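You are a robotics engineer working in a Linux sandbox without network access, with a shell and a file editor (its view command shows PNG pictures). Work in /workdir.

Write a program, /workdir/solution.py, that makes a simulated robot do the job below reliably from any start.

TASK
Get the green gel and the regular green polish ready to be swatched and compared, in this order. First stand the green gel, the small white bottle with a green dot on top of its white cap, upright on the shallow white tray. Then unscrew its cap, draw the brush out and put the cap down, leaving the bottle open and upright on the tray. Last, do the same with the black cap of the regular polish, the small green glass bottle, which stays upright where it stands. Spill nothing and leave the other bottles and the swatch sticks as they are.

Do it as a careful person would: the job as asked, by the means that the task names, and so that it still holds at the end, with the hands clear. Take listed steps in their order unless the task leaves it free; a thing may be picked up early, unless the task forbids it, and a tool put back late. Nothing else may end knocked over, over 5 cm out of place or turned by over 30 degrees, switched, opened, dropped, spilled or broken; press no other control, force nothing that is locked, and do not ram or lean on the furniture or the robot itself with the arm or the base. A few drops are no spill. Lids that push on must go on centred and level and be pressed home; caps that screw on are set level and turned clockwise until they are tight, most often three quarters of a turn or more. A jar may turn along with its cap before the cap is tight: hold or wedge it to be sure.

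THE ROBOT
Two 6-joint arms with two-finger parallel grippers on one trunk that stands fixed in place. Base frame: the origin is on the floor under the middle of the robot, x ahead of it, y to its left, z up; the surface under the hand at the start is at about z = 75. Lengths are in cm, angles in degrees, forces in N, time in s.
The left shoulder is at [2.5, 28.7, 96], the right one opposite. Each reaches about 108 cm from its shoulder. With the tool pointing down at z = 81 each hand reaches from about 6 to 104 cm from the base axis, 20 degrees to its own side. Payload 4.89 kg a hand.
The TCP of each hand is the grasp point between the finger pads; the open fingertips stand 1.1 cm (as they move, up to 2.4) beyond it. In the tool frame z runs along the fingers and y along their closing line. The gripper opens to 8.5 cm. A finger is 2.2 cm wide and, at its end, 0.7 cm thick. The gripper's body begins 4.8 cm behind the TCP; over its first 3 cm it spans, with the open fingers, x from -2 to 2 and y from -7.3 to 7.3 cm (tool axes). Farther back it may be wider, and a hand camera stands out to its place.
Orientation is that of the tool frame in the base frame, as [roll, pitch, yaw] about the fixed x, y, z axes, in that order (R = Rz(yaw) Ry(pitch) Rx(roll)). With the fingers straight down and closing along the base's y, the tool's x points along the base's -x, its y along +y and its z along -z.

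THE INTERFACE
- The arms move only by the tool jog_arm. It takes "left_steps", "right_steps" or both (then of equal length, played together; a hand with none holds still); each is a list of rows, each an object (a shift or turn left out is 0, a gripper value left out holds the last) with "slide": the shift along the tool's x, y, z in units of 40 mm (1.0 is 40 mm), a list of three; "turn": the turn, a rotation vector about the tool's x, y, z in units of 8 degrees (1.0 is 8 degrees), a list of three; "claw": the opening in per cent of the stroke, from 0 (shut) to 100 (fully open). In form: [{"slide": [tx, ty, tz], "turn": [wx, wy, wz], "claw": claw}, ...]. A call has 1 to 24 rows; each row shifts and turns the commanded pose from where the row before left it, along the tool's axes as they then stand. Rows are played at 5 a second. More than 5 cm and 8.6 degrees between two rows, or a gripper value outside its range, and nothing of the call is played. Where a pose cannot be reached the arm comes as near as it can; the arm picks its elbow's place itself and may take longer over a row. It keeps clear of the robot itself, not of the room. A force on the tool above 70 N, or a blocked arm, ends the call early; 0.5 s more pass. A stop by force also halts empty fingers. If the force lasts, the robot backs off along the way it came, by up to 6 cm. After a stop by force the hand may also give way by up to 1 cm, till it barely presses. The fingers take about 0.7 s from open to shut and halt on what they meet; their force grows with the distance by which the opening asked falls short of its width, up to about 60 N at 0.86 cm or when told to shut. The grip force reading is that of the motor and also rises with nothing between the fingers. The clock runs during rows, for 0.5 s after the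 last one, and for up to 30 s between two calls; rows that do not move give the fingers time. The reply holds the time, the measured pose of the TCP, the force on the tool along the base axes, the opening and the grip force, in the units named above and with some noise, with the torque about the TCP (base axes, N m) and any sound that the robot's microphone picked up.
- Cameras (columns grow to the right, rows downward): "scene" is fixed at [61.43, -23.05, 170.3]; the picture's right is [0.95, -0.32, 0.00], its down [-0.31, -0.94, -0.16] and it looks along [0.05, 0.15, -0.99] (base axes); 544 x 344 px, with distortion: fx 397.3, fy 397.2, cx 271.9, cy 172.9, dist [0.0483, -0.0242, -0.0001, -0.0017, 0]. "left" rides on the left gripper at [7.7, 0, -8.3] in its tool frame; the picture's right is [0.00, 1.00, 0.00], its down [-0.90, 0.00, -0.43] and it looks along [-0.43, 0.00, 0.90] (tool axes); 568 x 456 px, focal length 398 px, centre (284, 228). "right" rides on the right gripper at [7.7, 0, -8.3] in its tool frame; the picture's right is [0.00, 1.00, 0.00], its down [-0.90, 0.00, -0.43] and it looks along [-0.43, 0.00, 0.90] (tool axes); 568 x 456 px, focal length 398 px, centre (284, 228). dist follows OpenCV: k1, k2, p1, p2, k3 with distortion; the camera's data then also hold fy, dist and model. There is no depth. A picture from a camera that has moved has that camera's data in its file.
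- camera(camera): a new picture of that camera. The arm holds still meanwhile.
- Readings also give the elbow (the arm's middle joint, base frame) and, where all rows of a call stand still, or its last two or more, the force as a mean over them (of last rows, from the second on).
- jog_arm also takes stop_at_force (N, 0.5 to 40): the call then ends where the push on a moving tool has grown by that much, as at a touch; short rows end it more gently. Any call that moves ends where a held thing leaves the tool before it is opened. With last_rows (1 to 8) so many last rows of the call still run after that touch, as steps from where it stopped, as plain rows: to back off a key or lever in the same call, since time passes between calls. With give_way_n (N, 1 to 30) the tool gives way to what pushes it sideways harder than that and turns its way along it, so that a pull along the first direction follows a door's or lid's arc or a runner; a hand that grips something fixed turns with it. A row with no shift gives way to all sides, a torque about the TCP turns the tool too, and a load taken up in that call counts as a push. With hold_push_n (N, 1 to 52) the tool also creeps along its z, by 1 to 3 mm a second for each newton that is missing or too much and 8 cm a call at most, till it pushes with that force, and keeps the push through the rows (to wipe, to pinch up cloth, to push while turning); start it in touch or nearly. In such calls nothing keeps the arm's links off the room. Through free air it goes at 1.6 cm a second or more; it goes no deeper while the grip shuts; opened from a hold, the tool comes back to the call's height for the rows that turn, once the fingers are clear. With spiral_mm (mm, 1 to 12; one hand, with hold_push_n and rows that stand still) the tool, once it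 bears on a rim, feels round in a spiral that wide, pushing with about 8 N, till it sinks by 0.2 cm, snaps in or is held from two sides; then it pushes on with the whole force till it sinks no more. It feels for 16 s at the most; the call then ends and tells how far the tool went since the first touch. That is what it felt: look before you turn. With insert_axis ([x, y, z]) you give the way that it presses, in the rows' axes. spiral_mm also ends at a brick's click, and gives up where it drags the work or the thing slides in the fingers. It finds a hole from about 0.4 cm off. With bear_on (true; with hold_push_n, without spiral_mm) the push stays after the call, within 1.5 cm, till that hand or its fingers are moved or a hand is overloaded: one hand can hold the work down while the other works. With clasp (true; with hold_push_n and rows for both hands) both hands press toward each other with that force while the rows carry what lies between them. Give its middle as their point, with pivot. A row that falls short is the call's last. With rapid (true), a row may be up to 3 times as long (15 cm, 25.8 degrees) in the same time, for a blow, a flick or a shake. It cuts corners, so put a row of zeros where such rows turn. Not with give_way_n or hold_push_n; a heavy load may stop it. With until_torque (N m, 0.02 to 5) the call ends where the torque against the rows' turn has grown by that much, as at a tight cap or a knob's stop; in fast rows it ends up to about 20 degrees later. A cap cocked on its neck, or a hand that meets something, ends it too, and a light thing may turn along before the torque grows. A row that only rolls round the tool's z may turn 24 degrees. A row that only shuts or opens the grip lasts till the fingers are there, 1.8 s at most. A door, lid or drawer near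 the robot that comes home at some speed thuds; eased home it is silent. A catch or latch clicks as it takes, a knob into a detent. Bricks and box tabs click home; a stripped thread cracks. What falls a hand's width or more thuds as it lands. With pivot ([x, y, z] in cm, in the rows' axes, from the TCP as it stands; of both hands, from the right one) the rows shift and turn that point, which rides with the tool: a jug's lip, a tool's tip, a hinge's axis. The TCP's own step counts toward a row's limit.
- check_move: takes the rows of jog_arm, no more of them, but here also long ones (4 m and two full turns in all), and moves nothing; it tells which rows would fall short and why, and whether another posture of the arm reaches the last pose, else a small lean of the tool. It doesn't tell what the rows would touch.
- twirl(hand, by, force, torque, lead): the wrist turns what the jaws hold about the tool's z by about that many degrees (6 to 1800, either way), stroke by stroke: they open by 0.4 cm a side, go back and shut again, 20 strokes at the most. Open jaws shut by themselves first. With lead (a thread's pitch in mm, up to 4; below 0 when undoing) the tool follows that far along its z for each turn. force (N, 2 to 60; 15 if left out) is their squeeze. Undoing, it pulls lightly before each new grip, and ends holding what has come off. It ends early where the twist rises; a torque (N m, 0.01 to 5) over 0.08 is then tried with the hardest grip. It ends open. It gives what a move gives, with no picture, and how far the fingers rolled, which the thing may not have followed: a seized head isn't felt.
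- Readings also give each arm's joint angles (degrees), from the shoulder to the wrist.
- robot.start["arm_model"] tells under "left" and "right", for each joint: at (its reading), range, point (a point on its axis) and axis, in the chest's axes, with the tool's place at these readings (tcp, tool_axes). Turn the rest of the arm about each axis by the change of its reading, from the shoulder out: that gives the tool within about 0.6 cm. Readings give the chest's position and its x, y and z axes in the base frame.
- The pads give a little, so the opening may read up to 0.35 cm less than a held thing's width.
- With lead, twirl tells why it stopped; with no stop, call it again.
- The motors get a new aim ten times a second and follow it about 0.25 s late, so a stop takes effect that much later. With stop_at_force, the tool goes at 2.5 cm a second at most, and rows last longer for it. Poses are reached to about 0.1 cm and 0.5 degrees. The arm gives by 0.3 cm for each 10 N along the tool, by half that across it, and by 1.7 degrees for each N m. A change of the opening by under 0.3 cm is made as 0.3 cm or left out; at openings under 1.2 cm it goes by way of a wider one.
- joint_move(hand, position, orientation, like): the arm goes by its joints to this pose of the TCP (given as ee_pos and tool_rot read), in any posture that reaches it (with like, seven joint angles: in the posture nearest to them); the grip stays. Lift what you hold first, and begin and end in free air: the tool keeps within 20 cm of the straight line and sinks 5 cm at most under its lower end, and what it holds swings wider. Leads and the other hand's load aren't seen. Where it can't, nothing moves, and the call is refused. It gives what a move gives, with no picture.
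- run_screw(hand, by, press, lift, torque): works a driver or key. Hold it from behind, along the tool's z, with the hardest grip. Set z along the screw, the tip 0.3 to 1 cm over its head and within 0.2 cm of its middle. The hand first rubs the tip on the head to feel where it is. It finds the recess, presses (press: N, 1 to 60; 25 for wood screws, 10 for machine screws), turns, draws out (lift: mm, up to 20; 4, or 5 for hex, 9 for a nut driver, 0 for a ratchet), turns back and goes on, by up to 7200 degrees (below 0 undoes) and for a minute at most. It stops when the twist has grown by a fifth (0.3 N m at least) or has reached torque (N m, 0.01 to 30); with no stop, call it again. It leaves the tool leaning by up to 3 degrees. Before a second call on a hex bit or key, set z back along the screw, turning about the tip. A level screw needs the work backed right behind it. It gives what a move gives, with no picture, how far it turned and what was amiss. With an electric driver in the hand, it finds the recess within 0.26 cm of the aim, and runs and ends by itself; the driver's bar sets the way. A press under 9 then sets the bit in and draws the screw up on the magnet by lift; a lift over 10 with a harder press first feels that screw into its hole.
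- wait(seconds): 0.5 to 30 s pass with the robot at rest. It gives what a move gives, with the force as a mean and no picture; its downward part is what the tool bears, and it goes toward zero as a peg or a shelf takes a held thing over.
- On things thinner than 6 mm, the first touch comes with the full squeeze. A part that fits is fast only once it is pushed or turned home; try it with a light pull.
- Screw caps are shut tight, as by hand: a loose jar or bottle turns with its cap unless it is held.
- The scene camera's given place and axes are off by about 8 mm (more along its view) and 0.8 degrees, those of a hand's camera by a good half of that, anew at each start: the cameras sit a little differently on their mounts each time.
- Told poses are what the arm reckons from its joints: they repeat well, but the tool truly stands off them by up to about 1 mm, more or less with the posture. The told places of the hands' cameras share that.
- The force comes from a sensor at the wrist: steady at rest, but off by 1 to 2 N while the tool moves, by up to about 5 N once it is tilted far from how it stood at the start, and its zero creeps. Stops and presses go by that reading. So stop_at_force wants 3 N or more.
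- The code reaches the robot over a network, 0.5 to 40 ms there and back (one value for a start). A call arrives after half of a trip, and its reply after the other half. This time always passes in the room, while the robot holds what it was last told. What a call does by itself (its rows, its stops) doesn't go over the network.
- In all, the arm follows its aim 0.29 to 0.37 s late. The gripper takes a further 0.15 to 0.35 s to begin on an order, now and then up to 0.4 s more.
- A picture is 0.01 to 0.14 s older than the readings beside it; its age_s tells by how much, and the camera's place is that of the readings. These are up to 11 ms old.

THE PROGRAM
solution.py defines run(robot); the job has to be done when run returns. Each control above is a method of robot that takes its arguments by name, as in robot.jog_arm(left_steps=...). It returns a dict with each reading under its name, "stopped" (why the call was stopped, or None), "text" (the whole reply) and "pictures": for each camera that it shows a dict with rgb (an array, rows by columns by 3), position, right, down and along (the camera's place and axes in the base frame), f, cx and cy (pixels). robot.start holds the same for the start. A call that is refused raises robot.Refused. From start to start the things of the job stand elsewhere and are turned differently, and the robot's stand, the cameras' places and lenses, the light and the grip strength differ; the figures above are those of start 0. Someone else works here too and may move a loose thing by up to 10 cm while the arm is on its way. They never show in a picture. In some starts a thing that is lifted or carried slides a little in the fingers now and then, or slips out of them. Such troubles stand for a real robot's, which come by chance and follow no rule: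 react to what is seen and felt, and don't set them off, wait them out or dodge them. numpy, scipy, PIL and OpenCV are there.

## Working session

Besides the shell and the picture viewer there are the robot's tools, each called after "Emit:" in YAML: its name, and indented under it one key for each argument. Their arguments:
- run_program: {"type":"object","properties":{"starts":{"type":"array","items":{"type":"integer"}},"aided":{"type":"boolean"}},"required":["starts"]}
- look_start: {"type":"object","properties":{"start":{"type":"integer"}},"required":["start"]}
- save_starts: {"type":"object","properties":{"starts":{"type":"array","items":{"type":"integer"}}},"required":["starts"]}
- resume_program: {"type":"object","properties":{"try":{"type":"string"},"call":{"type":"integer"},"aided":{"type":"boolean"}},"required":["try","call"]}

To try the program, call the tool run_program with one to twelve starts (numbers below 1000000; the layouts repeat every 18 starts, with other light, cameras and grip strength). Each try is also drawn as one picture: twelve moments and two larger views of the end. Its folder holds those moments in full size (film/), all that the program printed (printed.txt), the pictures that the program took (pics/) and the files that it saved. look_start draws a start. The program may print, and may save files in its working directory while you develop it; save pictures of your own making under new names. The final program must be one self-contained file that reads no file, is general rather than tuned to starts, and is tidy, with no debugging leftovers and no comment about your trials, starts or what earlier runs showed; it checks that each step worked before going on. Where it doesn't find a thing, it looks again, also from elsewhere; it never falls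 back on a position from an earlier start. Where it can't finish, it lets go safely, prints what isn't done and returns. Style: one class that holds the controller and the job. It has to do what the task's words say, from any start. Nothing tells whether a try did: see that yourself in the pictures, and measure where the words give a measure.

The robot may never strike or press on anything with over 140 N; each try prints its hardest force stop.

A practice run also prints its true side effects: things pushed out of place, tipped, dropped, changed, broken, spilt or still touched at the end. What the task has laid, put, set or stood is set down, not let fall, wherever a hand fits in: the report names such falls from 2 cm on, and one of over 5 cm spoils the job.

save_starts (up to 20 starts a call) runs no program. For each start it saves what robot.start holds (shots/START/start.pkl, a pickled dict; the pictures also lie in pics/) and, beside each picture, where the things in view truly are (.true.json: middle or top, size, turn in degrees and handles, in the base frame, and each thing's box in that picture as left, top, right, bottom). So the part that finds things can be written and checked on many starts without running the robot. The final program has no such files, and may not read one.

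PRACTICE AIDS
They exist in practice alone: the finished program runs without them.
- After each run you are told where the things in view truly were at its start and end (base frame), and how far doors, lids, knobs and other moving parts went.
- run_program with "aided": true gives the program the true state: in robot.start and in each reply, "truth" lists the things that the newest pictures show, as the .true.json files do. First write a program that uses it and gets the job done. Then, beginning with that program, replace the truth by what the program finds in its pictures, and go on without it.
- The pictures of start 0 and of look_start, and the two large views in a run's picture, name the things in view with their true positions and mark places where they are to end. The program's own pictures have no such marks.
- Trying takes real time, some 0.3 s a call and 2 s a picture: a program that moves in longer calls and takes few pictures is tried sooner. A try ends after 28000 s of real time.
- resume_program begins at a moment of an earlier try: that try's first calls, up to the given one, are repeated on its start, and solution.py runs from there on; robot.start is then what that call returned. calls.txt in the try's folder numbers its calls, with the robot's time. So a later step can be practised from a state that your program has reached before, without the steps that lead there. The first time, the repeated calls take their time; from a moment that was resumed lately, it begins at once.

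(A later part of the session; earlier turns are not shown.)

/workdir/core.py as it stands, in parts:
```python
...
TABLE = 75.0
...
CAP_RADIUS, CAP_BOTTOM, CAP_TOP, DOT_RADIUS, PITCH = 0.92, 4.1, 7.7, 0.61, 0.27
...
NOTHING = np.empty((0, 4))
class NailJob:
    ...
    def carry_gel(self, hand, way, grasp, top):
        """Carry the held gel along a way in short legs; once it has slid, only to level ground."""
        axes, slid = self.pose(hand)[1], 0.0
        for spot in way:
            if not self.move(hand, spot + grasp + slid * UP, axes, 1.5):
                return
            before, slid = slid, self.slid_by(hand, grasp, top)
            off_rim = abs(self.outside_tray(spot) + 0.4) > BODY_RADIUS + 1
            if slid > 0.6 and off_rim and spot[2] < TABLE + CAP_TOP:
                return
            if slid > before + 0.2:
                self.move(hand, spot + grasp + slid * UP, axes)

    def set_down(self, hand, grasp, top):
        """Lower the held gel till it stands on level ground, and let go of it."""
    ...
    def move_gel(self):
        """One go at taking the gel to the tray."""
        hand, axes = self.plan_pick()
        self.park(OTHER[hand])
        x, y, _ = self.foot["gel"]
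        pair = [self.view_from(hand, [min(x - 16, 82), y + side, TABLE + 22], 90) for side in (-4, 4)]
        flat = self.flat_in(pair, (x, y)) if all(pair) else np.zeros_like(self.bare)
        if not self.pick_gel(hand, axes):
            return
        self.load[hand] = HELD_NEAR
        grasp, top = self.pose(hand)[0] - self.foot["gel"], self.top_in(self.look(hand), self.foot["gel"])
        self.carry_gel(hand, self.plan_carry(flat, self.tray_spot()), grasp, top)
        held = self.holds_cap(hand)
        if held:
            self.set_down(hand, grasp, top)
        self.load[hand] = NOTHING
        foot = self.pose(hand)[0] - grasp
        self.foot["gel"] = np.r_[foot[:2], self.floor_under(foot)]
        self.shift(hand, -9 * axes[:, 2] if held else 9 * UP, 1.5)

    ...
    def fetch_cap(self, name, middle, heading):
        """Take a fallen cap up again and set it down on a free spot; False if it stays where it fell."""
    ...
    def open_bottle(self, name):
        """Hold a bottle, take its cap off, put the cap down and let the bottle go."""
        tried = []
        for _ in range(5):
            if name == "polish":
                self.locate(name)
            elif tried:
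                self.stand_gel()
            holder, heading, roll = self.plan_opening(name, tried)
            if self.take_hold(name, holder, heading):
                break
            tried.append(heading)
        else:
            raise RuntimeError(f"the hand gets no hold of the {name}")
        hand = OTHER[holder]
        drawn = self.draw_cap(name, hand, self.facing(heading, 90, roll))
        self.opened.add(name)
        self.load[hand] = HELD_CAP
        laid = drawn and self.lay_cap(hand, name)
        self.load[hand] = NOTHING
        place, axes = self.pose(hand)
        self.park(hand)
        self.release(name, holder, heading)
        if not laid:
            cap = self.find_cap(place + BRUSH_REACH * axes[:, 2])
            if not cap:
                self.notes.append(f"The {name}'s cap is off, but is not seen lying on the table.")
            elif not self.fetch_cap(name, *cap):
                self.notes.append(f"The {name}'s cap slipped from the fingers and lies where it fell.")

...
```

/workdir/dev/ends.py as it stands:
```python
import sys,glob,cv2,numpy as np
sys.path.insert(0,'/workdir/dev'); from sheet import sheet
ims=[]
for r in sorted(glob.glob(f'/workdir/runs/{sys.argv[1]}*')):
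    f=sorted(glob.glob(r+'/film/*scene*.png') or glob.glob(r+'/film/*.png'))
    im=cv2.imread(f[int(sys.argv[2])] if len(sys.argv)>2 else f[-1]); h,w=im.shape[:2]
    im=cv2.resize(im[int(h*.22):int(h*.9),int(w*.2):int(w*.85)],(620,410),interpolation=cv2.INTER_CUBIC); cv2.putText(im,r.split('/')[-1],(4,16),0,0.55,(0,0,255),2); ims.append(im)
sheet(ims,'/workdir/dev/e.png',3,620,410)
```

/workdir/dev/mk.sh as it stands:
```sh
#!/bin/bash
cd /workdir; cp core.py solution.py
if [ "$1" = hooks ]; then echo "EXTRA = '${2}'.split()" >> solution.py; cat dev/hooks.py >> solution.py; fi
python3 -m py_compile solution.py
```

View /workdir/dev/e.png

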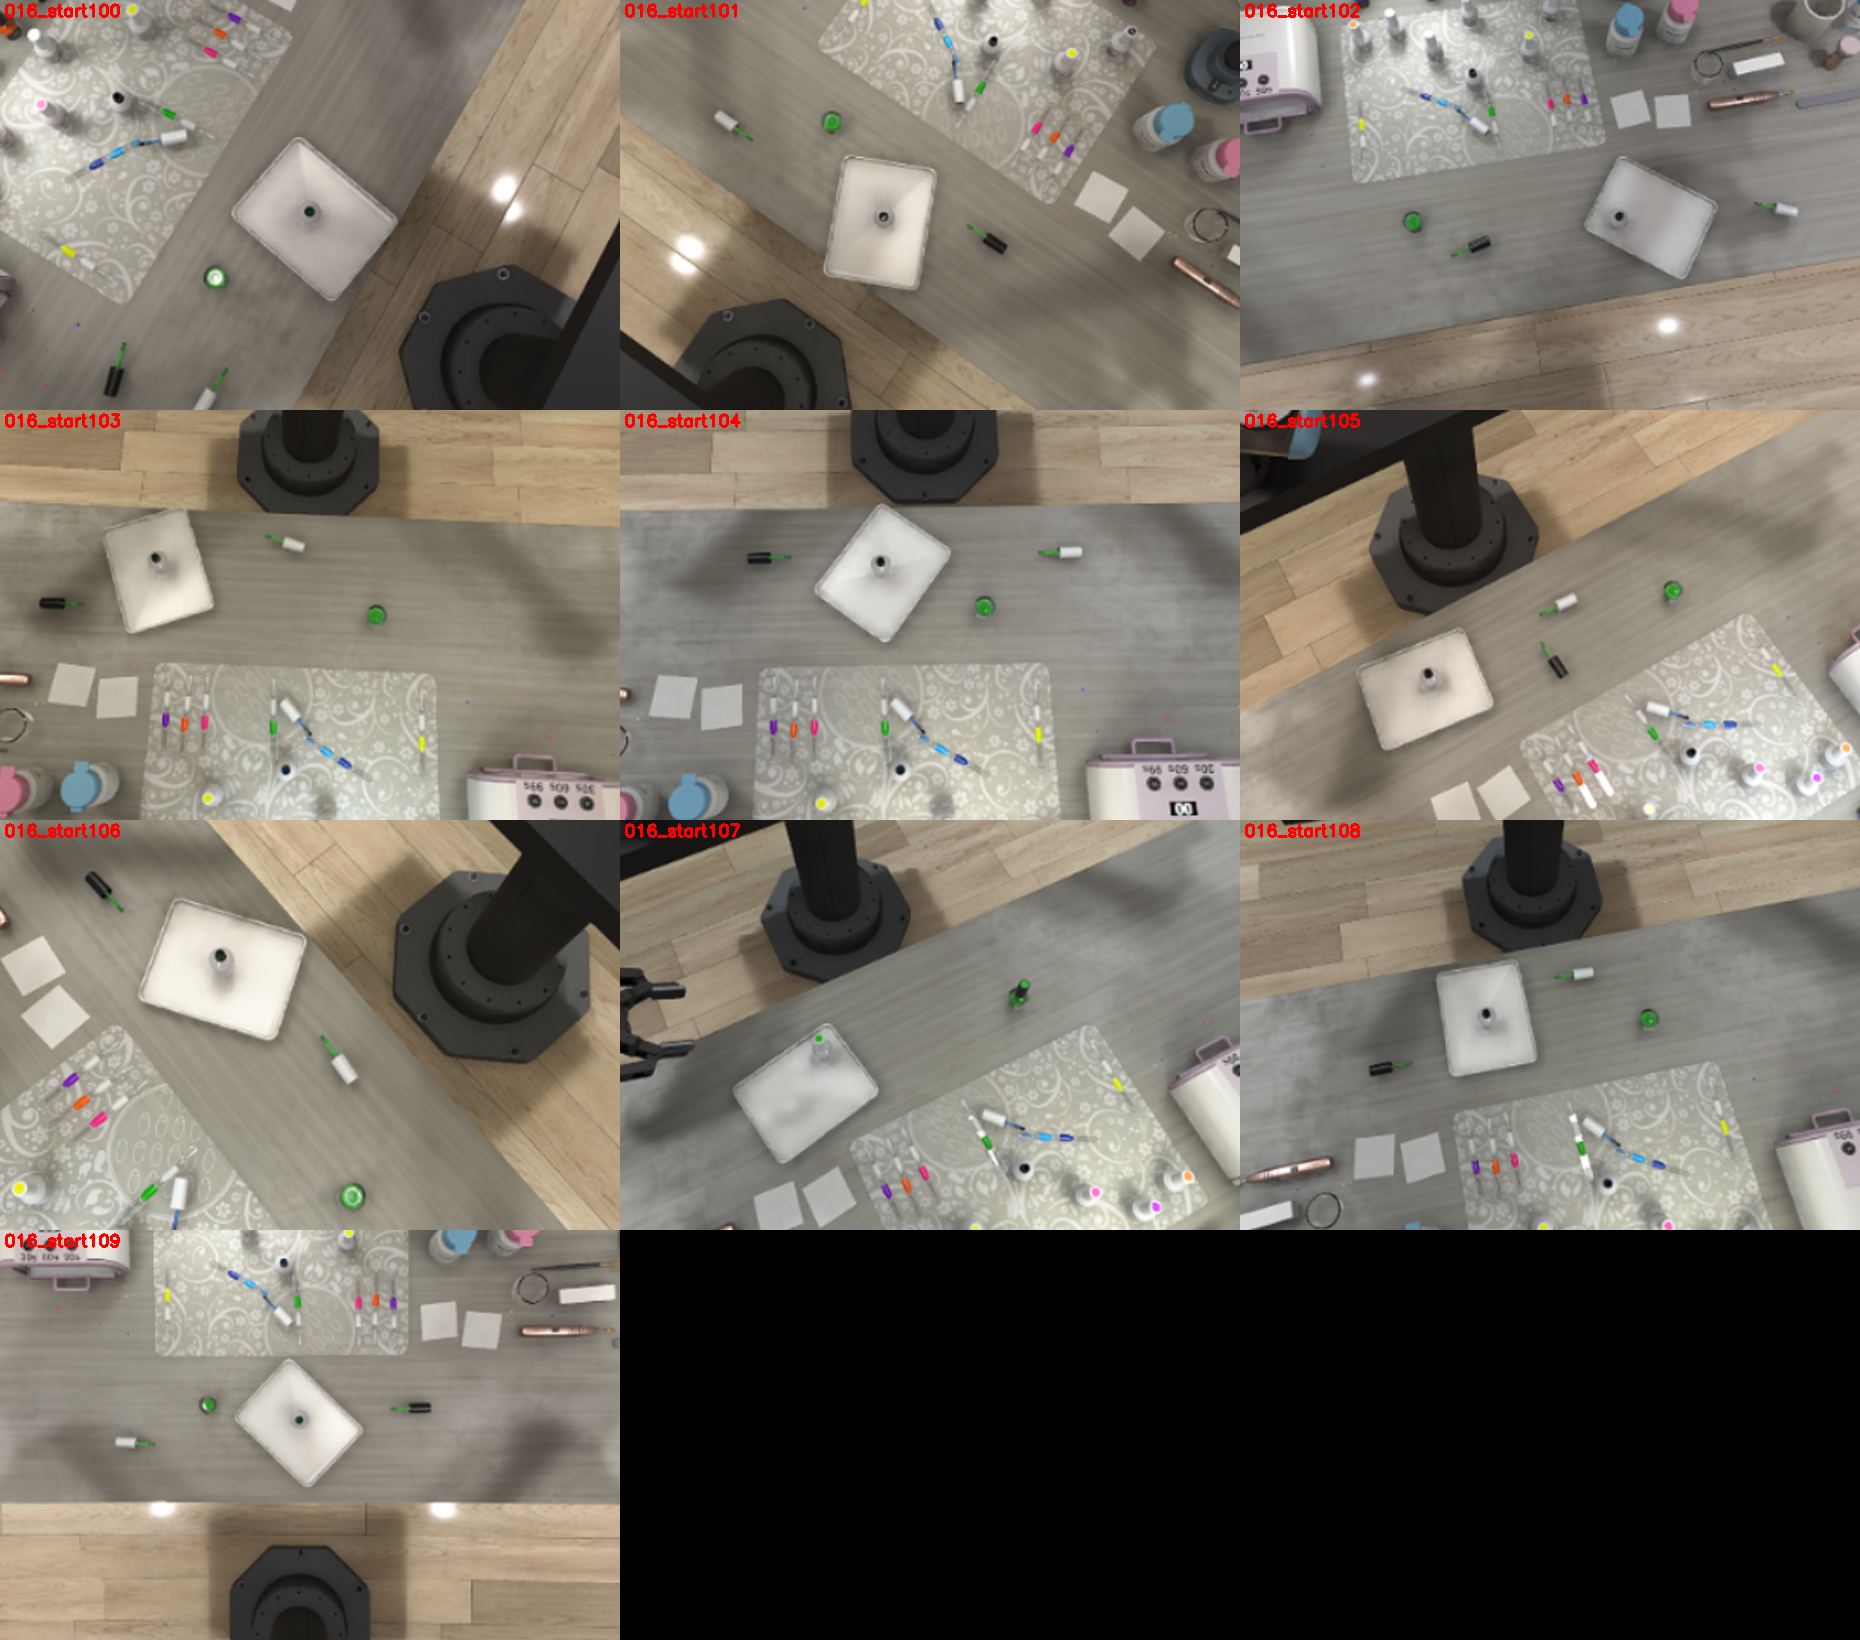

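```bash
cd /workdir; python3 - <<'E'
s=open('core.py').read()
def rep(a,b):
    global s
    assert s.count(a)==1,(s.count(a),a)
    s=s.replace(a,b)
rep('''            if slid > 0.6 and off_rim and spot[2] < TABLE + CAP_TOP:
                return
''','''            if slid > 0.6 and off_rim and spot[2] < TABLE + CAP_TOP:
                self.notes.append(f"The gel slid {slid:.1f} cm in the fingers and was set down at once.")
                return
''')
rep('''            self.set_down(hand, grasp, top)
        self.load[hand] = NOTHING
''','''            self.set_down(hand, grasp, top)
        else:
            self.notes.append("The gel slipped from the fingers.")
        self.load[hand] = NOTHING
''')
rep('''            elif not self.fetch_cap(name, *cap):
                self.notes.append''','''            elif self.fetch_cap(name, *cap):
                self.notes.append(f"The {name}'s cap went astray; it was taken up again and set down.")
            else:
                self.notes.append''')
open('core.py','w').write(s)
E
awk 'length>110{print NR": "length}' core.py; dev/mk.sh; cmp core.py solution.py; cp core.py dev/core_v4.py
```

```text
(no output)
```

Emit:
run_program:
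  starts: [107,110,111,112,113,114,115,116,117,118,119,125]
  aided: false

```text
start 107: the program ran to its end; ended at 503 s after 294 calls; force stops 0; side effects: none; picture: runs/017_start107/film.png
truly, at the start (base frame, cm): green gel bottle middle [98.1, -9.6, 77.7], turned -117.0 degrees; white swatch tray middle [69.4, -28.5, 75.6], turned -79.0 degrees; green polish bottle middle [71.0, 10.0, 77.6], turned -90.0 degrees; brush cap middle [71.0, 10.0, 79.2], turned -90.0 degrees
truly, at the end (base frame, cm): green gel bottle middle [64.9, -23.4, 78.0], turned -117.0 degrees; white swatch tray middle [69.4, -28.5, 75.6], turned -79.0 degrees; green polish bottle middle [71.1, 10.0, 77.6], turned -88.0 degrees; brush cap middle [68.5, -48.0, 75.9], turned 156.0 degrees; practice tip stick middle [81.3, 60.3, 75.2], turned -90.0 degrees; emery board middle [81.5, -70.5, 75.2], turned -89.0 degrees
truly, parts that move: drill bit turns from 0 (shut) to 360 (open) degrees: -0 at the start, -0 to -0 on the way, -0 at the end; drill switch slides from 0 (shut) to 7 (open) mm: 0 at the start, 0 to 0 on the way, 0 at the end; cleanser dispenser lid turns from 0 (shut) to 125 (open) degrees: 0 at the start, 0 to 0 on the way, 0 at the end; ninety-nine second button slides from 0 (shut) to 2 (open) mm: -0 at the start, -0 to -0 on the way, -0 at the end; sixty second button slides from 0 (shut) to 2 (open) mm: -0 at the start, -0 to -0 on the way, -0 at the end; thirty second button slides from 0 (shut) to 2 (open) mm: -0 at the start, -0 to -0 on the way, -0 at the end; curing lamp tray slides from 0 (shut) to 125 (open) mm: 0 at the start, 0 to 0 on the way, 0 at the end
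Both bottles stand open, the gel on the tray.

start 110: the program ran to its end; ended at 469 s after 285 calls; force stops 0; side effects: none; picture: runs/017_start110/film.png
truly, at the start (base frame, cm): green gel bottle middle [88.1, -14.6, 77.7], turned -117.0 degrees; white swatch tray middle [54.0, -27.2, 75.6], turned -55.0 degrees; green polish bottle middle [61.0, 5.0, 77.6], turned -90.0 degrees; brush cap middle [61.0, 5.0, 79.2], turned -90.0 degrees; lint-free wipe middle [75.6, -36.6, 75.0], its own corners [[72.2, -33.7, 75.0], [72.8, -39.8, 75.0], [79.0, -39.5, 75.0], [78.4, -33.3, 75.0]], 100% lying open; lint-free wipe middle [73.9, -44.1, 75.0], its own corners [[71.1, -40.6, 75.0], [70.5, -46.8, 75.1], [76.7, -47.6, 75.0], [77.3, -41.4, 75.1]], 100% lying open; purple swatch stick middle [77.6, -28.5, 75.3], turned -178.0 degrees; ninety-nine second button middle [87.5, 25.9, 84.3], slid to -0.0 (shut 0.0, open 0.2); sixty second button middle [87.5, 29.5, 84.3], slid to -0.0 (shut 0.0, open 0.2); yellow swatch stick middle [79.5, 12.6, 75.3], turned 179.0 degrees; orange swatch stick middle [78.2, -25.3, 75.3], turned 178.0 degrees; pink swatch stick middle [77.8, -22.2, 75.3], turned -179.0 degrees; thirty second button middle [87.5, 33.1, 84.3], slid to -0.0 (shut 0.0, open 0.2); nail drill middle [73.5, -57.0, 76.0], turned -90.0 degrees; cleanser dispenser lid middle [88.2, -37.5, 85.0], turned to 0.0 degrees (shut 0.0, open 125.0); glass brush dish middle [80.5, -51.5, 76.8], turned -90.0 degrees
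truly, at the end (base frame, cm): green gel bottle middle [54.0, -26.1, 78.0], turned -116.0 degrees; white swatch tray middle [54.0, -27.2, 75.6], turned -55.0 degrees; green polish bottle middle [60.9, 4.9, 77.6], turned -89.0 degrees; drill switch middle [73.5, -55.9, 77.3], slid to 0.0 (shut 0.0, open 0.7); brush cap middle [62.6, -43.9, 75.9], turned -27.0 degrees; drill bit middle [73.5, -65.5, 76.0], turned to -0.0 degrees (shut 0.0, open 360.0); nail drill middle [73.5, -57.0, 76.0], turned -90.0 degrees; practice tip stick middle [71.3, 55.3, 75.2], turned -90.0 degrees; emery board middle [71.5, -75.5, 75.2], turned -89.0 degrees; practice tip stick middle [74.4, 55.2, 75.2], turned -92.0 degrees; buffing block middle [79.5, -61.0, 76.2], turned -86.0 degrees; practice tip stick middle [77.5, 54.0, 75.2], turned -89.0 degrees; lint-free wipe middle [73.9, -44.1, 75.0], its own corners [[71.1, -40.6, 75.0], [70.5, -46.8, 75.1], [76.7, -47.6, 75.0], [77.3, -41.4, 75.1]], 100% lying open; glass brush dish middle [80.5, -51.5, 76.8], turned -90.0 degrees
truly, parts that move: ninety-nine second button slides from 0 (shut) to 2 (open) mm: -0 at the start, -0 to -0 on the way, -0 at the end; sixty second button slides from 0 (shut) to 2 (open) mm: -0 at the start, -0 to -0 on the way, -0 at the end; thirty second button slides from 0 (shut) to 2 (open) mm: -0 at the start, -0 to -0 on the way, -0 at the end; cleanser dispenser lid turns from 0 (shut) to 125 (open) degrees: 0 at the start, 0 to 0 on the way, 0 at the end; drill bit turns from 0 (shut) to 360 (open) degrees: -0 at the start, -0 to -0 on the way, -0 at the end; dryer fan turns from 0 (shut) to 360 (open) degrees: -0 at the start, -0 to -0 on the way, -0 at the end; drill switch slides from 0 (shut)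 to 7 (open) mm: 0 at the start, 0 to 0 on the way, 0 at the end; remover dispenser lid turns from 0 (shut) to 125 (open) degrees: 0 at the start, 0 to 0 on the way, 0 at the end
Both bottles stand open, the gel on the tray.

start 111: the program ran to its end; ended at 522 s after 302 calls; force stops 0; side effects: none; picture: runs/017_start111/film.png
truly, at the start (base frame, cm): green gel bottle middle [98.1, -4.6, 77.7], turned -117.0 degrees; white swatch tray middle [62.4, -6.3, 75.6], turned 14.0 degrees; green polish bottle middle [71.0, 15.0, 77.6], turned -90.0 degrees; brush cap middle [71.0, 15.0, 79.2], turned -90.0 degrees; yellow swatch stick middle [89.5, 22.6, 75.3], turned 179.0 degrees; ninety-nine second button middle [97.5, 35.9, 84.3], slid to -0.0 (shut 0.0, open 0.2); sixty second button middle [97.5, 39.5, 84.3], slid to -0.0 (shut 0.0, open 0.2); thirty second button middle [97.5, 43.1, 84.3], slid to -0.0 (shut 0.0, open 0.2); purple swatch stick middle [87.6, -18.5, 75.3], turned -178.0 degrees; lint-free wipe middle [85.6, -26.6, 75.0], its own corners [[82.2, -23.7, 75.0], [82.8, -29.9, 75.0], [89.0, -29.5, 75.0], [88.4, -23.3, 75.0]], 100% lying open; orange swatch stick middle [88.2, -15.3, 75.3], turned 178.0 degrees; pink swatch stick middle [87.8, -12.2, 75.3], turned -179.0 degrees; lint-free wipe middle [83.9, -34.1, 75.0], its own corners [[81.1, -30.6, 75.0], [80.5, -36.8, 75.1], [86.7, -37.6, 75.0], [87.3, -31.5, 75.1]], 100% lying open; brush cap middle [87.8, 2.6, 76.0], turned -47.0 degrees; blue swatch stick middle [93.6, 9.2, 75.3], turned -119.0 degrees; cleanser dispenser lid middle [98.2, -27.5, 85.0], turned to 0.0 degrees (shut 0.0, open 125.0)
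truly, at the end (base frame, cm): green gel bottle middle [63.4, -7.1, 78.0], turned -118.0 degrees; white swatch tray middle [62.4, -6.3, 75.6], turned 14.0 degrees; green polish bottle middle [71.0, 15.0, 77.6], turned -90.0 degrees; emery board middle [81.5, -65.5, 75.2], turned -89.0 degrees
truly, parts that move: ninety-nine second button slides from 0 (shut) to 2 (open) mm: -0 at the start, -0 to -0 on the way, -0 at the end; sixty second button slides from 0 (shut) to 2 (open) mm: -0 at the start, -0 to -0 on the way, -0 at the end; thirty second button slides from 0 (shut) to 2 (open) mm: -0 at the start, -0 to -0 on the way, -0 at the end; cleanser dispenser lid turns from 0 (shut) to 125 (open) degrees: 0 at the start, 0 to 0 on the way, 0 at the end; drill switch slides from 0 (shut) to 7 (open) mm: 0 at the start, 0 to 0 on the way, 0 at the end; drill bit turns from 0 (shut) to 360 (open) degrees: -0 at the start, -0 to -0 on the way, -0 at the end
Both bottles stand open, the gel on the tray.
The gel's cap went astray; it was taken up again and set down.

start 112: the program ran to its end; ended at 475 s after 286 calls; force stops 0; side effects: none; picture: runs/017_start112/film.png
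truly, at the start (base frame, cm): green gel bottle middle [98.1, -4.6, 77.7], turned -117.0 degrees; white swatch tray middle [62.5, -15.4, 75.6], turned -172.0 degrees; green polish bottle middle [71.0, 15.0, 77.6], turned -90.0 degrees; brush cap middle [71.0, 15.0, 79.2], turned -90.0 degrees; yellow swatch stick middle [89.5, 22.6, 75.3], turned 179.0 degrees
truly, at the end (base frame, cm): green gel bottle middle [62.8, -15.1, 78.0], turned -117.0 degrees; white swatch tray middle [62.5, -15.5, 75.6], turned -172.0 degrees; green polish bottle middle [71.0, 15.0, 77.6], turned -90.0 degrees; emery board middle [81.5, -65.5, 75.2], turned -89.0 degrees; practice tip stick middle [81.3, 65.3, 75.2], turned -90.0 degrees
truly, parts that move: drill switch slides from 0 (shut) to 7 (open) mm: 0 at the start, 0 to 0 on the way, 0 at the end; drill bit turns from 0 (shut) to 360 (open) degrees: -0 at the start, -0 to -0 on the way, -0 at the end; cleanser dispenser lid turns from 0 (shut) to 125 (open) degrees: 0 at the start, 0 to 0 on the way, 0 at the end; ninety-nine second button slides from 0 (shut) to 2 (open) mm: -0 at the start, -0 to -0 on the way, -0 at the end; sixty second button slides from 0 (shut) to 2 (open) mm: -0 at the start, -0 to -0 on the way, -0 at the end; thirty second button slides from 0 (shut) to 2 (open) mm: -0 at the start, -0 to -0 on the way, -0 at the end; curing lamp tray slides from 0 (shut) to 125 (open) mm: 0 at the start, 0 to 0 on the way, 0 at the end
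Both bottles stand open, the gel on the tray.

start 113: the program ran to its end; ended at 583 s after 345 calls; force stops 0; side effects: none; picture: runs/017_start113/film.png
truly, at the start (base frame, cm): green gel bottle middle [88.1, -9.6, 77.7], turned -117.0 degrees; white swatch tray middle [58.0, -34.1, 75.6], turned 23.0 degrees; green polish bottle middle [61.0, 10.0, 77.6], turned -90.0 degrees; brush cap middle [61.0, 10.0, 79.2], turned -90.0 degrees; lint-free wipe middle [75.6, -31.6, 75.0], its own corners [[72.2, -28.7, 75.0], [72.8, -34.9, 75.0], [79.0, -34.5, 75.0], [78.4, -28.3, 75.0]], 100% lying open; yellow swatch stick middle [79.5, 17.6, 75.3], turned 179.0 degrees; purple swatch stick middle [77.6, -23.5, 75.3], turned -178.0 degrees; lint-free wipe middle [73.9, -39.1, 75.0], its own corners [[71.1, -35.6, 75.0], [70.5, -41.8, 75.1], [76.7, -42.6, 75.0], [77.3, -36.4, 75.1]], 100% lying open; orange swatch stick middle [78.2, -20.3, 75.3], turned 178.0 degrees; pink swatch stick middle [77.8, -17.2, 75.3], turned -179.0 degrees; brush cap middle [77.8, -2.4, 76.0], turned -47.0 degrees; ninety-nine second button middle [87.5, 30.9, 84.3], slid to -0.0 (shut 0.0, open 0.2); cleanser dispenser lid middle [88.2, -32.5, 85.0], turned to 0.0 degrees (shut 0.0, open 125.0); drill switch middle [73.5, -50.9, 77.3], slid to 0.0 (shut 0.0, open 0.7)
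truly, at the end (base frame, cm): green gel bottle middle [55.5, -31.1, 78.0], turned -120.0 degrees; white swatch tray middle [58.0, -34.1, 75.6], turned 23.0 degrees; green polish bottle middle [61.0, 10.0, 77.6], turned -89.0 degrees; practice tip stick middle [71.3, 60.3, 75.2], turned -90.0 degrees; drill bit middle [73.5, -60.5, 76.0], turned to -0.0 degrees (shut 0.0, open 360.0); emery board middle [71.5, -70.5, 75.2], turned -89.0 degrees; dusting brush middle [78.0, -70.0, 78.7], turned -90.0 degrees; drill switch middle [73.5, -50.9, 77.3], slid to 0.0 (shut 0.0, open 0.7); practice tip stick middle [74.4, 60.2, 75.2], turned -92.0 degrees; nail drill middle [73.5, -52.0, 76.0], turned -90.0 degrees; practice tip stick middle [77.5, 59.0, 75.2], turned -89.0 degrees; buffing block middle [79.5, -56.0, 76.2], turned -86.0 degrees; dryer fan middle [87.6, 57.5, 83.2], turned to -0.0 degrees (shut 0.0, open 360.0)
truly, parts that move: ninety-nine second button slides from 0 (shut) to 2 (open) mm: -0 at the start, -0 to -0 on the way, -0 at the end; cleanser dispenser lid turns from 0 (shut) to 125 (open) degrees: 0 at the start, 0 to 0 on the way, 0 at the end; drill switch slides from 0 (shut) to 7 (open) mm: 0 at the start, 0 to 0 on the way, 0 at the end; sixty second button slides from 0 (shut) to 2 (open) mm: -0 at the start, -0 to -0 on the way, -0 at the end; thirty second button slides from 0 (shut) to 2 (open) mm: -0 at the start, -0 to -0 on the way, -0 at the end; dryer fan turns from 0 (shut) to 360 (open) degrees: -0 at the start, -0 to -0 on the way, -0 at the end; drill bit turns from 0 (shut) to 360 (open) degrees: -0 at the start, -0 to -0 on the way, -0 at the end; remover dispenser lid turns from 0 (shut) to 125 (open) degrees: 0 at the start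, 0 to 0 on the way, 0 at the end
Both bottles stand open, the gel on the tray.
The gel slid 1.5 cm in the fingers and was set down at once.
The polish's cap went astray; it was taken up again and set down.

start 114: the program ran to its end; ended at 474 s after 280 calls; force stops 0; side effects: none; picture: runs/017_start114/film.png
truly, at the start (base frame, cm): green gel bottle middle [93.1, -9.6, 77.7], turned -117.0 degrees; white swatch tray middle [59.2, -26.2, 75.6], turned -179.0 degrees; green polish bottle middle [66.0, 10.0, 77.6], turned -90.0 degrees; brush cap middle [66.0, 10.0, 79.2], turned -90.0 degrees; lint-free wipe middle [80.6, -31.6, 75.0], its own corners [[77.2, -28.7, 75.0], [77.8, -34.9, 75.0], [84.0, -34.5, 75.0], [83.4, -28.3, 75.0]], 100% lying open; purple swatch stick middle [82.6, -23.5, 75.3], turned -178.0 degrees; orange swatch stick middle [83.2, -20.3, 75.3], turned 178.0 degrees; lint-free wipe middle [78.9, -39.1, 75.0], its own corners [[76.1, -35.6, 75.0], [75.5, -41.8, 75.1], [81.7, -42.6, 75.0], [82.3, -36.4, 75.1]], 100% lying open; pink swatch stick middle [82.8, -17.2, 75.3], turned -179.0 degrees; ninety-nine second button middle [92.5, 30.9, 84.3], slid to -0.0 (shut 0.0, open 0.2); yellow swatch stick middle [84.5, 17.6, 75.3], turned 179.0 degrees; sixty second button middle [92.5, 34.5, 84.3], slid to -0.0 (shut 0.0, open 0.2); thirty second button middle [92.5, 38.1, 84.3], slid to -0.0 (shut 0.0, open 0.2); green swatch stick middle [83.1, -6.3, 75.3], turned -177.0 degrees; brush cap middle [82.8, -2.4, 76.0], turned -47.0 degrees; cleanser dispenser lid middle [93.2, -32.5, 85.0], turned to 0.0 degrees (shut 0.0, open 125.0)
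truly, at the end (base frame, cm): green gel bottle middle [58.6, -26.4, 78.0], turned -117.0 degrees; white swatch tray middle [59.2, -26.2, 75.6], turned -179.0 degrees; green polish bottle middle [66.0, 10.0, 77.6], turned -89.0 degrees; brush cap middle [66.5, -42.4, 75.9], turned -7.0 degrees; emery board middle [76.5, -70.5, 75.2], turned -89.0 degrees; drill bit middle [78.5, -60.5, 76.0], turned to -0.0 degrees (shut 0.0, open 360.0); dusting brush middle [83.0, -70.0, 78.7], turned -90.0 degrees; nail drill middle [78.5, -52.0, 76.0], turned -90.0 degrees
truly, parts that move: ninety-nine second button slides from 0 (shut) to 2 (open) mm: -0 at the start, -0 to -0 on the way, -0 at the end; sixty second button slides from 0 (shut) to 2 (open) mm: -0 at the start, -0 to -0 on the way, -0 at the end; thirty second button slides from 0 (shut) to 2 (open) mm: -0 at the start, -0 to -0 on the way, -0 at the end; cleanser dispenser lid turns from 0 (shut) to 125 (open) degrees: 0 at the start, 0 to 0 on the way, 0 at the end; remover dispenser lid turns from 0 (shut) to 125 (open) degrees: 0 at the start, 0 to 0 on the way, 0 at the end; drill switch slides from 0 (shut) to 7 (open) mm: 0 at the start, 0 to 0 on the way, 0 at the end; drill bit turns from 0 (shut) to 360 (open) degrees: -0 at the start, -0 to -0 on the way, -0 at the end
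Both bottles stand open, the gel on the tray.

start 115: the program ran to its end; ended at 475 s after 280 calls; force stops 0; side effects: none; picture: runs/017_start115/film.png
truly, at the start (base frame, cm): green gel bottle middle [93.1, -9.6, 77.7], turned -117.0 degrees; white swatch tray middle [56.7, -22.6, 75.6], turned -137.0 degrees; green polish bottle middle [66.0, 10.0, 77.6], turned -90.0 degrees; brush cap middle [66.0, 10.0, 79.2], turned -90.0 degrees; ninety-nine second button middle [92.5, 30.9, 84.3], slid to -0.0 (shut 0.0, open 0.2); sixty second button middle [92.5, 34.5, 84.3], slid to -0.0 (shut 0.0, open 0.2); thirty second button middle [92.5, 38.1, 84.3], slid to -0.0 (shut 0.0, open 0.2); yellow swatch stick middle [84.5, 17.6, 75.3], turned 179.0 degrees; gel curing lamp middle [98.0, 34.5, 79.6], turned -90.0 degrees; curing lamp tray middle [95.7, 34.5, 76.2], slid to 0.0 (shut 0.0, open 12.5); lint-free wipe middle [80.6, -31.6, 75.0], its own corners [[77.2, -28.7, 75.0], [77.8, -34.9, 75.0], [84.0, -34.5, 75.0], [83.4, -28.3, 75.0]], 100% lying open; purple swatch stick middle [82.6, -23.5, 75.3], turned -178.0 degrees; lint-free wipe middle [78.9, -39.1, 75.0], its own corners [[76.1, -35.6, 75.0], [75.5, -41.8, 75.1], [81.7, -42.6, 75.0], [82.3, -36.4, 75.1]], 100% lying open; orange swatch stick middle [83.2, -20.3, 75.3], turned 178.0 degrees; pink swatch stick middle [82.8, -17.2, 75.3], turned -179.0 degrees; brush cap middle [101.5, 15.5, 79.3], turned -102.0 degrees
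truly, at the end (base frame, cm): green gel bottle middle [55.9, -22.9, 78.0], turned -117.0 degrees; white swatch tray middle [56.7, -22.6, 75.6], turned -137.0 degrees; green polish bottle middle [66.0, 9.9, 77.6], turned -89.0 degrees; emery board middle [76.5, -70.5, 75.2], turned -89.0 degrees; drill bit middle [78.5, -60.5, 76.0], turned to -0.0 degrees (shut 0.0, open 360.0); brush cap middle [66.4, -37.9, 75.9], turned -1.0 degrees; dusting brush middle [83.0, -70.0, 78.7], turned -90.0 degrees; nail drill middle [78.5, -52.0, 76.0], turned -90.0 degrees
truly, parts that move: ninety-nine second button slides from 0 (shut) to 2 (open) mm: -0 at the start, -0 to -0 on the way, -0 at the end; sixty second button slides from 0 (shut) to 2 (open) mm: -0 at the start, -0 to -0 on the way, -0 at the end; thirty second button slides from 0 (shut) to 2 (open) mm: -0 at the start, -0 to -0 on the way, -0 at the end; curing lamp tray slides from 0 (shut) to 125 (open) mm: 0 at the start, 0 to 0 on the way, 0 at the end; drill bit turns from 0 (shut) to 360 (open) degrees: -0 at the start, -0 to -0 on the way, -0 at the end; dryer fan turns from 0 (shut) to 360 (open) degrees: -0 at the start, -0 to -0 on the way, -0 at the end; remover dispenser lid turns from 0 (shut) to 125 (open) degrees: 0 at the start, 0 to 0 on the way, 0 at the end; cleanser dispenser lid turns from 0 (shut) to 125 (open) degrees: 0 at the start, 0 to 0 on the way, 0 at the end
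Both bottles stand open, the gel on the tray.

start 116: the program ran to its end; ended at 469 s after 279 calls; force stops 0; side effects: none; picture: runs/017_start116/film.png
truly, at the start (base frame, cm): green gel bottle middle [93.1, -9.6, 77.7], turned -117.0 degrees; white swatch tray middle [62.2, -11.4, 75.6], turned 146.0 degrees; green polish bottle middle [66.0, 10.0, 77.6], turned -90.0 degrees; brush cap middle [66.0, 10.0, 79.2], turned -90.0 degrees
truly, at the end (base frame, cm): green gel bottle middle [62.0, -11.5, 78.0], turned -117.0 degrees; white swatch tray middle [62.2, -11.4, 75.6], turned 146.0 degrees; green polish bottle middle [66.0, 10.0, 77.6], turned -90.0 degrees; emery board middle [76.5, -70.5, 75.2], turned -89.0 degrees; drill bit middle [78.5, -60.5, 76.0], turned to -0.0 degrees (shut 0.0, open 360.0); dusting brush middle [83.0, -70.0, 78.7], turned -90.0 degrees; nail drill middle [78.5, -52.0, 76.0], turned -90.0 degrees
truly, parts that move: drill bit turns from 0 (shut) to 360 (open) degrees: -0 at the start, -0 to -0 on the way, -0 at the end; drill switch slides from 0 (shut) to 7 (open) mm: 0 at the start, 0 to 0 on the way, 0 at the end; remover dispenser lid turns from 0 (shut) to 125 (open) degrees: 0 at the start, 0 to 0 on the way, 0 at the end; cleanser dispenser lid turns from 0 (shut) to 125 (open) degrees: 0 at the start, 0 to 0 on the way, 0 at the end; curing lamp tray slides from 0 (shut) to 125 (open) mm: 0 at the start, 0 to 0 on the way, 0 at the end
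Both bottles stand open, the gel on the tray.

start 117: the program ran to its end; ended at 479 s after 284 calls; force stops 0; side effects: none; picture: runs/017_start117/film.png
truly, at the start (base frame, cm): green gel bottle middle [93.1, -4.6, 77.7], turned -117.0 degrees; white swatch tray middle [54.7, -14.7, 75.6], turned 0.0 degrees; green polish bottle middle [66.0, 15.0, 77.6], turned -90.0 degrees; lint-free wipe middle [78.9, -34.1, 75.0], its own corners [[76.1, -30.6, 75.0], [75.5, -36.8, 75.1], [81.7, -37.6, 75.0], [82.3, -31.4, 75.1]], 100% lying open; brush cap middle [66.0, 15.0, 79.2], turned -90.0 degrees; lint-free wipe middle [80.6, -26.6, 75.0], its own corners [[77.2, -23.7, 75.0], [77.8, -29.9, 75.0], [84.0, -29.5, 75.0], [83.4, -23.3, 75.0]], 100% lying open; cleanser dispenser lid middle [93.2, -27.5, 85.0], turned to 0.0 degrees (shut 0.0, open 125.0); purple swatch stick middle [82.6, -18.5, 75.3], turned -178.0 degrees; drill switch middle [78.5, -45.9, 77.3], slid to 0.0 (shut 0.0, open 0.7); orange swatch stick middle [83.2, -15.3, 75.3], turned 178.0 degrees; nail drill middle [78.5, -47.0, 76.0], turned -90.0 degrees; remover dispenser lid middle [94.2, -37.5, 85.0], turned to 0.0 degrees (shut 0.0, open 125.0); pink swatch stick middle [82.8, -12.2, 75.3], turned -179.0 degrees; glass brush dish middle [85.5, -41.5, 76.8], turned -90.0 degrees; cleanser dispenser middle [93.5, -27.5, 80.0], turned -90.0 degrees; remover dispenser middle [94.5, -37.5, 80.0], turned -90.0 degrees
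truly, at the end (base frame, cm): green gel bottle middle [54.4, -14.5, 78.0], turned -117.0 degrees; white swatch tray middle [54.7, -14.8, 75.6], turned 0.0 degrees; green polish bottle middle [65.9, 15.0, 77.6], turned -89.0 degrees; emery board middle [76.5, -65.5, 75.2], turned -89.0 degrees; drill bit middle [78.5, -55.5, 76.0], turned to -0.0 degrees (shut 0.0, open 360.0); dusting brush middle [83.0, -65.0, 78.7], turned -90.0 degrees
truly, parts that move: cleanser dispenser lid turns from 0 (shut) to 125 (open) degrees: 0 at the start, 0 to 0 on the way, 0 at the end; drill switch slides from 0 (shut) to 7 (open) mm: 0 at the start, 0 to 0 on the way, 0 at the end; remover dispenser lid turns from 0 (shut) to 125 (open) degrees: 0 at the start, 0 to 0 on the way, 0 at the end; drill bit turns from 0 (shut) to 360 (open) degrees: -0 at the start, -0 to -0 on the way, -0 at the end
Both bottles stand open, the gel on the tray.

start 118: the program ran to its end; ended at 488 s after 285 calls; force stops 0; side effects: none; picture: runs/017_start118/film.png
truly, at the start (base frame, cm): green gel bottle middle [88.1, -4.6, 77.7], turned -117.0 degrees; white swatch tray middle [53.6, 0.9, 75.6], turned -10.0 degrees; green polish bottle middle [61.0, 15.0, 77.6], turned -90.0 degrees; brush cap middle [61.0, 15.0, 79.2], turned -90.0 degrees; cleanser dispenser lid middle [88.2, -27.5, 85.0], turned to 0.0 degrees (shut 0.0, open 125.0); lint-free wipe middle [75.6, -26.6, 75.0], its own corners [[72.2, -23.7, 75.0], [72.8, -29.9, 75.0], [79.0, -29.5, 75.0], [78.4, -23.3, 75.0]], 100% lying open; purple swatch stick middle [77.6, -18.5, 75.3], turned -178.0 degrees; orange swatch stick middle [78.2, -15.3, 75.3], turned 178.0 degrees; lint-free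 wipe middle [73.9, -34.1, 75.0], its own corners [[71.1, -30.6, 75.0], [70.5, -36.8, 75.1], [76.7, -37.6, 75.0], [77.3, -31.4, 75.1]], 100% lying open; remover dispenser lid middle [89.2, -37.5, 85.0], turned to 0.0 degrees (shut 0.0, open 125.0); pink swatch stick middle [77.8, -12.2, 75.3], turned -179.0 degrees; cleanser dispenser middle [88.5, -27.5, 80.0], turned -90.0 degrees; brush cap middle [89.3, -9.9, 79.3], turned -50.0 degrees; drill switch middle [73.5, -45.9, 77.3], slid to 0.0 (shut 0.0, open 0.7); brush cap middle [88.1, -4.6, 79.3], turned -117.0 degrees; glass brush dish middle [80.5, -41.5, 76.8], turned -90.0 degrees
truly, at the end (base frame, cm): green gel bottle middle [52.9, 1.6, 78.0], turned -118.0 degrees; white swatch tray middle [53.6, 0.9, 75.6], turned -10.0 degrees; green polish bottle middle [60.9, 15.0, 77.6], turned -89.0 degrees; emery board middle [71.5, -65.5, 75.2], turned -89.0 degrees; practice tip stick middle [71.3, 65.3, 75.2], turned -90.0 degrees; dusting brush middle [78.0, -65.0, 78.7], turned -90.0 degrees; practice tip stick middle [74.4, 65.2, 75.2], turned -92.0 degrees; drill switch middle [73.5, -45.9, 77.3], slid to 0.0 (shut 0.0, open 0.7); practice tip stick middle [77.5, 64.0, 75.2], turned -89.0 degrees; nail drill middle [73.5, -47.0, 76.0], turned -90.0 degrees; dryer fan middle [87.6, 62.5, 83.2], turned to -0.0 degrees (shut 0.0, open 360.0); buffing block middle [79.5, -51.0, 76.2], turned -86.0 degrees; cleanser refill bottle middle [86.0, -71.2, 82.4], turned -105.0 degrees
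truly, parts that move: cleanser dispenser lid turns from 0 (shut) to 125 (open) degrees: 0 at the start, 0 to 0 on the way, 0 at the end; remover dispenser lid turns from 0 (shut) to 125 (open) degrees: 0 at the start, 0 to 0 on the way, 0 at the end; drill switch slides from 0 (shut) to 7 (open) mm: 0 at the start, 0 to 0 on the way, 0 at the end; ninety-nine second button slides from 0 (shut) to 2 (open) mm: -0 at the start, -0 to -0 on the way, -0 at the end; sixty second button slides from 0 (shut) to 2 (open) mm: -0 at the start, -0 to -0 on the way, -0 at the end; thirty second button slides from 0 (shut) to 2 (open) mm: -0 at the start, -0 to -0 on the way, -0 at the end; dryer fan turns from 0 (shut) to 360 (open) degrees: -0 at the start, -0 to -0 on the way, -0 at the end; drill bit turns from 0 (shut) to 360 (open) degrees: -0 at the start, -0 to -0 on the way, -0 at the end
Both bottles stand open, the gel on the tray.

start 119: the program ran to its end; ended at 522 s after 323 calls; force stops 0; side effects: none; picture: runs/017_start119/film.png
truly, at the start (base frame, cm): green gel bottle middle [88.1, -9.6, 77.7], turned -117.0 degrees; white swatch tray middle [52.5, -5.0, 75.6], turned 25.0 degrees; green polish bottle middle [61.0, 10.0, 77.6], turned -90.0 degrees; brush cap middle [61.0, 10.0, 79.2], turned -90.0 degrees; cleanser dispenser lid middle [88.2, -32.5, 85.0], turned to 0.0 degrees (shut 0.0, open 125.0); ninety-nine second button middle [87.5, 30.9, 84.3], slid to -0.0 (shut 0.0, open 0.2); sixty second button middle [87.5, 34.5, 84.3], slid to -0.0 (shut 0.0, open 0.2); thirty second button middle [87.5, 38.1, 84.3], slid to -0.0 (shut 0.0, open 0.2); lint-free wipe middle [75.6, -31.6, 75.0], its own corners [[72.2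, -28.7, 75.0], [72.8, -34.9, 75.0], [79.0, -34.5, 75.0], [78.4, -28.3, 75.0]], 100% lying open; purple swatch stick middle [77.6, -23.5, 75.3], turned -178.0 degrees; orange swatch stick middle [78.2, -20.3, 75.3], turned 178.0 degrees; yellow swatch stick middle [79.5, 17.6, 75.3], turned 179.0 degrees; lint-free wipe middle [73.9, -39.1, 75.0], its own corners [[71.1, -35.6, 75.0], [70.5, -41.8, 75.1], [76.7, -42.6, 75.0], [77.3, -36.4, 75.1]], 100% lying open; remover dispenser lid middle [89.2, -42.5, 85.0], turned to 0.0 degrees (shut 0.0, open 125.0); pink swatch stick middle [77.8, -17.2, 75.3], turned -179.0 degrees; cleanser dispenser middle [88.5, -32.5, 80.0], turned -90.0 degrees
truly, at the end (base frame, cm): green gel bottle middle [52.4, -5.0, 78.0], turned -122.0 degrees; white swatch tray middle [52.5, -5.0, 75.6], turned 25.0 degrees; green polish bottle middle [60.9, 10.0, 77.6], turned -90.0 degrees; practice tip stick middle [71.3, 60.3, 75.2], turned -90.0 degrees; drill bit middle [73.5, -60.5, 76.0], turned to -0.0 degrees (shut 0.0, open 360.0); emery board middle [71.5, -70.5, 75.2], turned -89.0 degrees; dusting brush middle [78.0, -70.0, 78.7], turned -90.0 degrees; drill switch middle [73.5, -50.9, 77.3], slid to 0.0 (shut 0.0, open 0.7); practice tip stick middle [74.4, 60.2, 75.2], turned -92.0 degrees; nail drill middle [73.5, -52.0, 76.0], turned -90.0 degrees; practice tip stick middle [77.5, 59.0, 75.2], turned -89.0 degrees; buffing block middle [79.5, -56.0, 76.2], turned -86.0 degrees; dryer fan middle [87.6, 57.5, 83.2], turned to -0.0 degrees (shut 0.0, open 360.0)
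truly, parts that move: cleanser dispenser lid turns from 0 (shut) to 125 (open) degrees: 0 at the start, 0 to 0 on the way, 0 at the end; ninety-nine second button slides from 0 (shut) to 2 (open) mm: -0 at the start, -0 to -0 on the way, -0 at the end; sixty second button slides from 0 (shut) to 2 (open) mm: -0 at the start, -0 to -0 on the way, -0 at the end; thirty second button slides from 0 (shut) to 2 (open) mm: -0 at the start, -0 to -0 on the way, -0 at the end; remover dispenser lid turns from 0 (shut) to 125 (open) degrees: 0 at the start, 0 to 0 on the way, 0 at the end; drill switch slides from 0 (shut) to 7 (open) mm: 0 at the start, 0 to 0 on the way, 0 at the end; curing lamp tray slides from 0 (shut) to 125 (open) mm: 0 at the start, 0 to 0 on the way, 0 at the end; dryer fan turns from 0 (shut) to 360 (open) degrees: -0 at the start, -0 to -0 on the way, -0 at the end
Both bottles stand open, the gel on the tray.
The gel slid 2.1 cm in the fingers and was set down at once.

start 125: the program ran to its end; ended at 483 s after 289 calls; force stops 0; side effects: none; picture: runs/017_start125/film.png
truly, at the start (base frame, cm): green gel bottle middle [98.1, -9.6, 77.7], turned -117.0 degrees; white swatch tray middle [69.4, -28.5, 75.6], turned -79.0 degrees; green polish bottle middle [71.0, 10.0, 77.6], turned -90.0 degrees; lint-free wipe middle [85.6, -31.6, 75.0], its own corners [[82.2, -28.7, 75.0], [82.8, -34.9, 75.0], [89.0, -34.5, 75.0], [88.4, -28.3, 75.0]], 100% lying open; lint-free wipe middle [83.9, -39.1, 75.0], its own corners [[81.1, -35.6, 75.0], [80.5, -41.8, 75.1], [86.7, -42.6, 75.0], [87.3, -36.5, 75.1]], 100% lying open; brush cap middle [71.0, 10.0, 79.2], turned -90.0 degrees; purple swatch stick middle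 [87.6, -23.5, 75.3], turned -178.0 degrees; cleanser dispenser lid middle [98.2, -32.5, 85.0], turned to 0.0 degrees (shut 0.0, open 125.0); orange swatch stick middle [88.2, -20.3, 75.3], turned 178.0 degrees; drill switch middle [83.5, -50.9, 77.3], slid to 0.0 (shut 0.0, open 0.7); pink swatch stick middle [87.8, -17.2, 75.3], turned -179.0 degrees; nail drill middle [83.5, -52.0, 76.0], turned -90.0 degrees; remover dispenser lid middle [99.2, -42.5, 85.0], turned to 0.0 degrees (shut 0.0, open 125.0); glass brush dish middle [90.5, -46.5, 76.8], turned -90.0 degrees; cleanser dispenser middle [98.5, -32.5, 80.0], turned -90.0 degrees; remover dispenser middle [99.5, -42.5, 80.0], turned -90.0 degrees
truly, at the end (base frame, cm): green gel bottle middle [65.0, -23.4, 78.0], turned -118.0 degrees; white swatch tray middle [69.4, -28.5, 75.6], turned -79.0 degrees; green polish bottle middle [71.0, 10.0, 77.6], turned -89.0 degrees; brush cap middle [71.9, -45.8, 75.9], turned -26.0 degrees; practice tip stick middle [81.3, 60.3, 75.2], turned -90.0 degrees; emery board middle [81.5, -70.5, 75.2], turned -89.0 degrees
truly, parts that move: cleanser dispenser lid turns from 0 (shut) to 125 (open) degrees: 0 at the start, 0 to 0 on the way, 0 at the end; drill switch slides from 0 (shut) to 7 (open) mm: 0 at the start, 0 to 0 on the way, 0 at the end; remover dispenser lid turns from 0 (shut) to 125 (open) degrees: 0 at the start, 0 to 0 on the way, 0 at the end; drill bit turns from 0 (shut) to 360 (open) degrees: -0 at the start, -0 to -0 on the way, -0 at the end; ninety-nine second button slides from 0 (shut) to 2 (open) mm: -0 at the start, -0 to -0 on the way, -0 at the end; sixty second button slides from 0 (shut) to 2 (open) mm: -0 at the start, -0 to -0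 on the way, -0 at the end; thirty second button slides from 0 (shut) to 2 (open) mm: -0 at the start, -0 to -0 on the way, -0 at the end; curing lamp tray slides from 0 (shut) to 125 (open) mm: 0 at the start, 0 to 0 on the way, 0 at the end
Both bottles stand open, the gel on the tray.
```

```bash
cd /workdir; cmp core.py solution.py && cmp solution.py runs/017_start125/solution.py && echo same; python3 dev/ends.py 017; for n in 111 113 119; do echo == $n; ls runs/017_start$n/pics/*.png | xargs -n1 basename | sed 's/.png//' | tr '\n' ' '; echo; done
```

```text
same
== 111
000_left 000_right 000_scene 004_left 006_left 010_right 013_right 015_scene 019_right 022_right 025_right 027_right 030_right 032_right 035_right 037_right 043_right 049_right 052_right 054_right 056_right 059_right 061_right 063_right 066_right 068_right 070_right 073_right 075_right 077_right 080_right 085_right 093_left 095_left 101_right 104_right 106_scene 110_right 116_right 118_right 120_right 123_right 125_right 133_left 136_left 138_left 204_right 212_left 215_left 232_left 239_left 241_left 246_right 248_right 250_scene 253_left 258_left 261_left 263_left 265_left 267_left 275_right 277_right 279_right 335_right 342_left 
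== 113
000_left 000_right 000_scene 004_left 006_left 010_right 013_right 015_scene 019_right 022_right 025_right 027_right 030_right 032_right 038_right 044_right 047_right 051_right 059_left 062_left 068_right 071_right 073_scene 077_right 080_right 082_right 085_right 087_right 090_right 095_right 101_right 103_right 106_right 108_right 110_right 112_right 115_right 117_right 119_right 121_right 123_right 126_right 128_right 130_right 132_right 134_right 137_right 141_right 149_left 151_left 157_right 159_right 161_scene 164_right 170_right 172_right 174_right 177_right 179_right 188_left 190_left 192_left 250_left 258_right 266_left 268_left 273_right 275_right 277_scene 280_left 285_left 287_left 290_left 292_left 294_left 301_right 304_right 306_right 360_left 368_right 371_right 387_right 
== 119
000_left 000_right 000_scene 004_left 006_left 010_right 013_right 015_scene 019_right 022_right 024_right 027_right 029_right 032_right 038_right 044_right 046_right 048_right 053_right 061_left 063_left 070_right 072_right 075_scene 079_right 082_right 084_right 087_right 089_right 092_right 097_right 103_right 105_right 108_right 110_right 112_right 114_right 116_right 119_right 121_right 123_right 125_right 127_right 130_right 132_right 136_right 144_left 146_left 152_right 154_right 156_scene 159_right 165_right 167_right 170_right 172_right 174_right 182_left 185_left 187_left 244_left 252_right 260_left 262_left 267_right 270_right 272_scene 275_left 280_right 283_right 285_right 287_right 289_right 297_left 299_left 301_left 355_left 363_right 
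```

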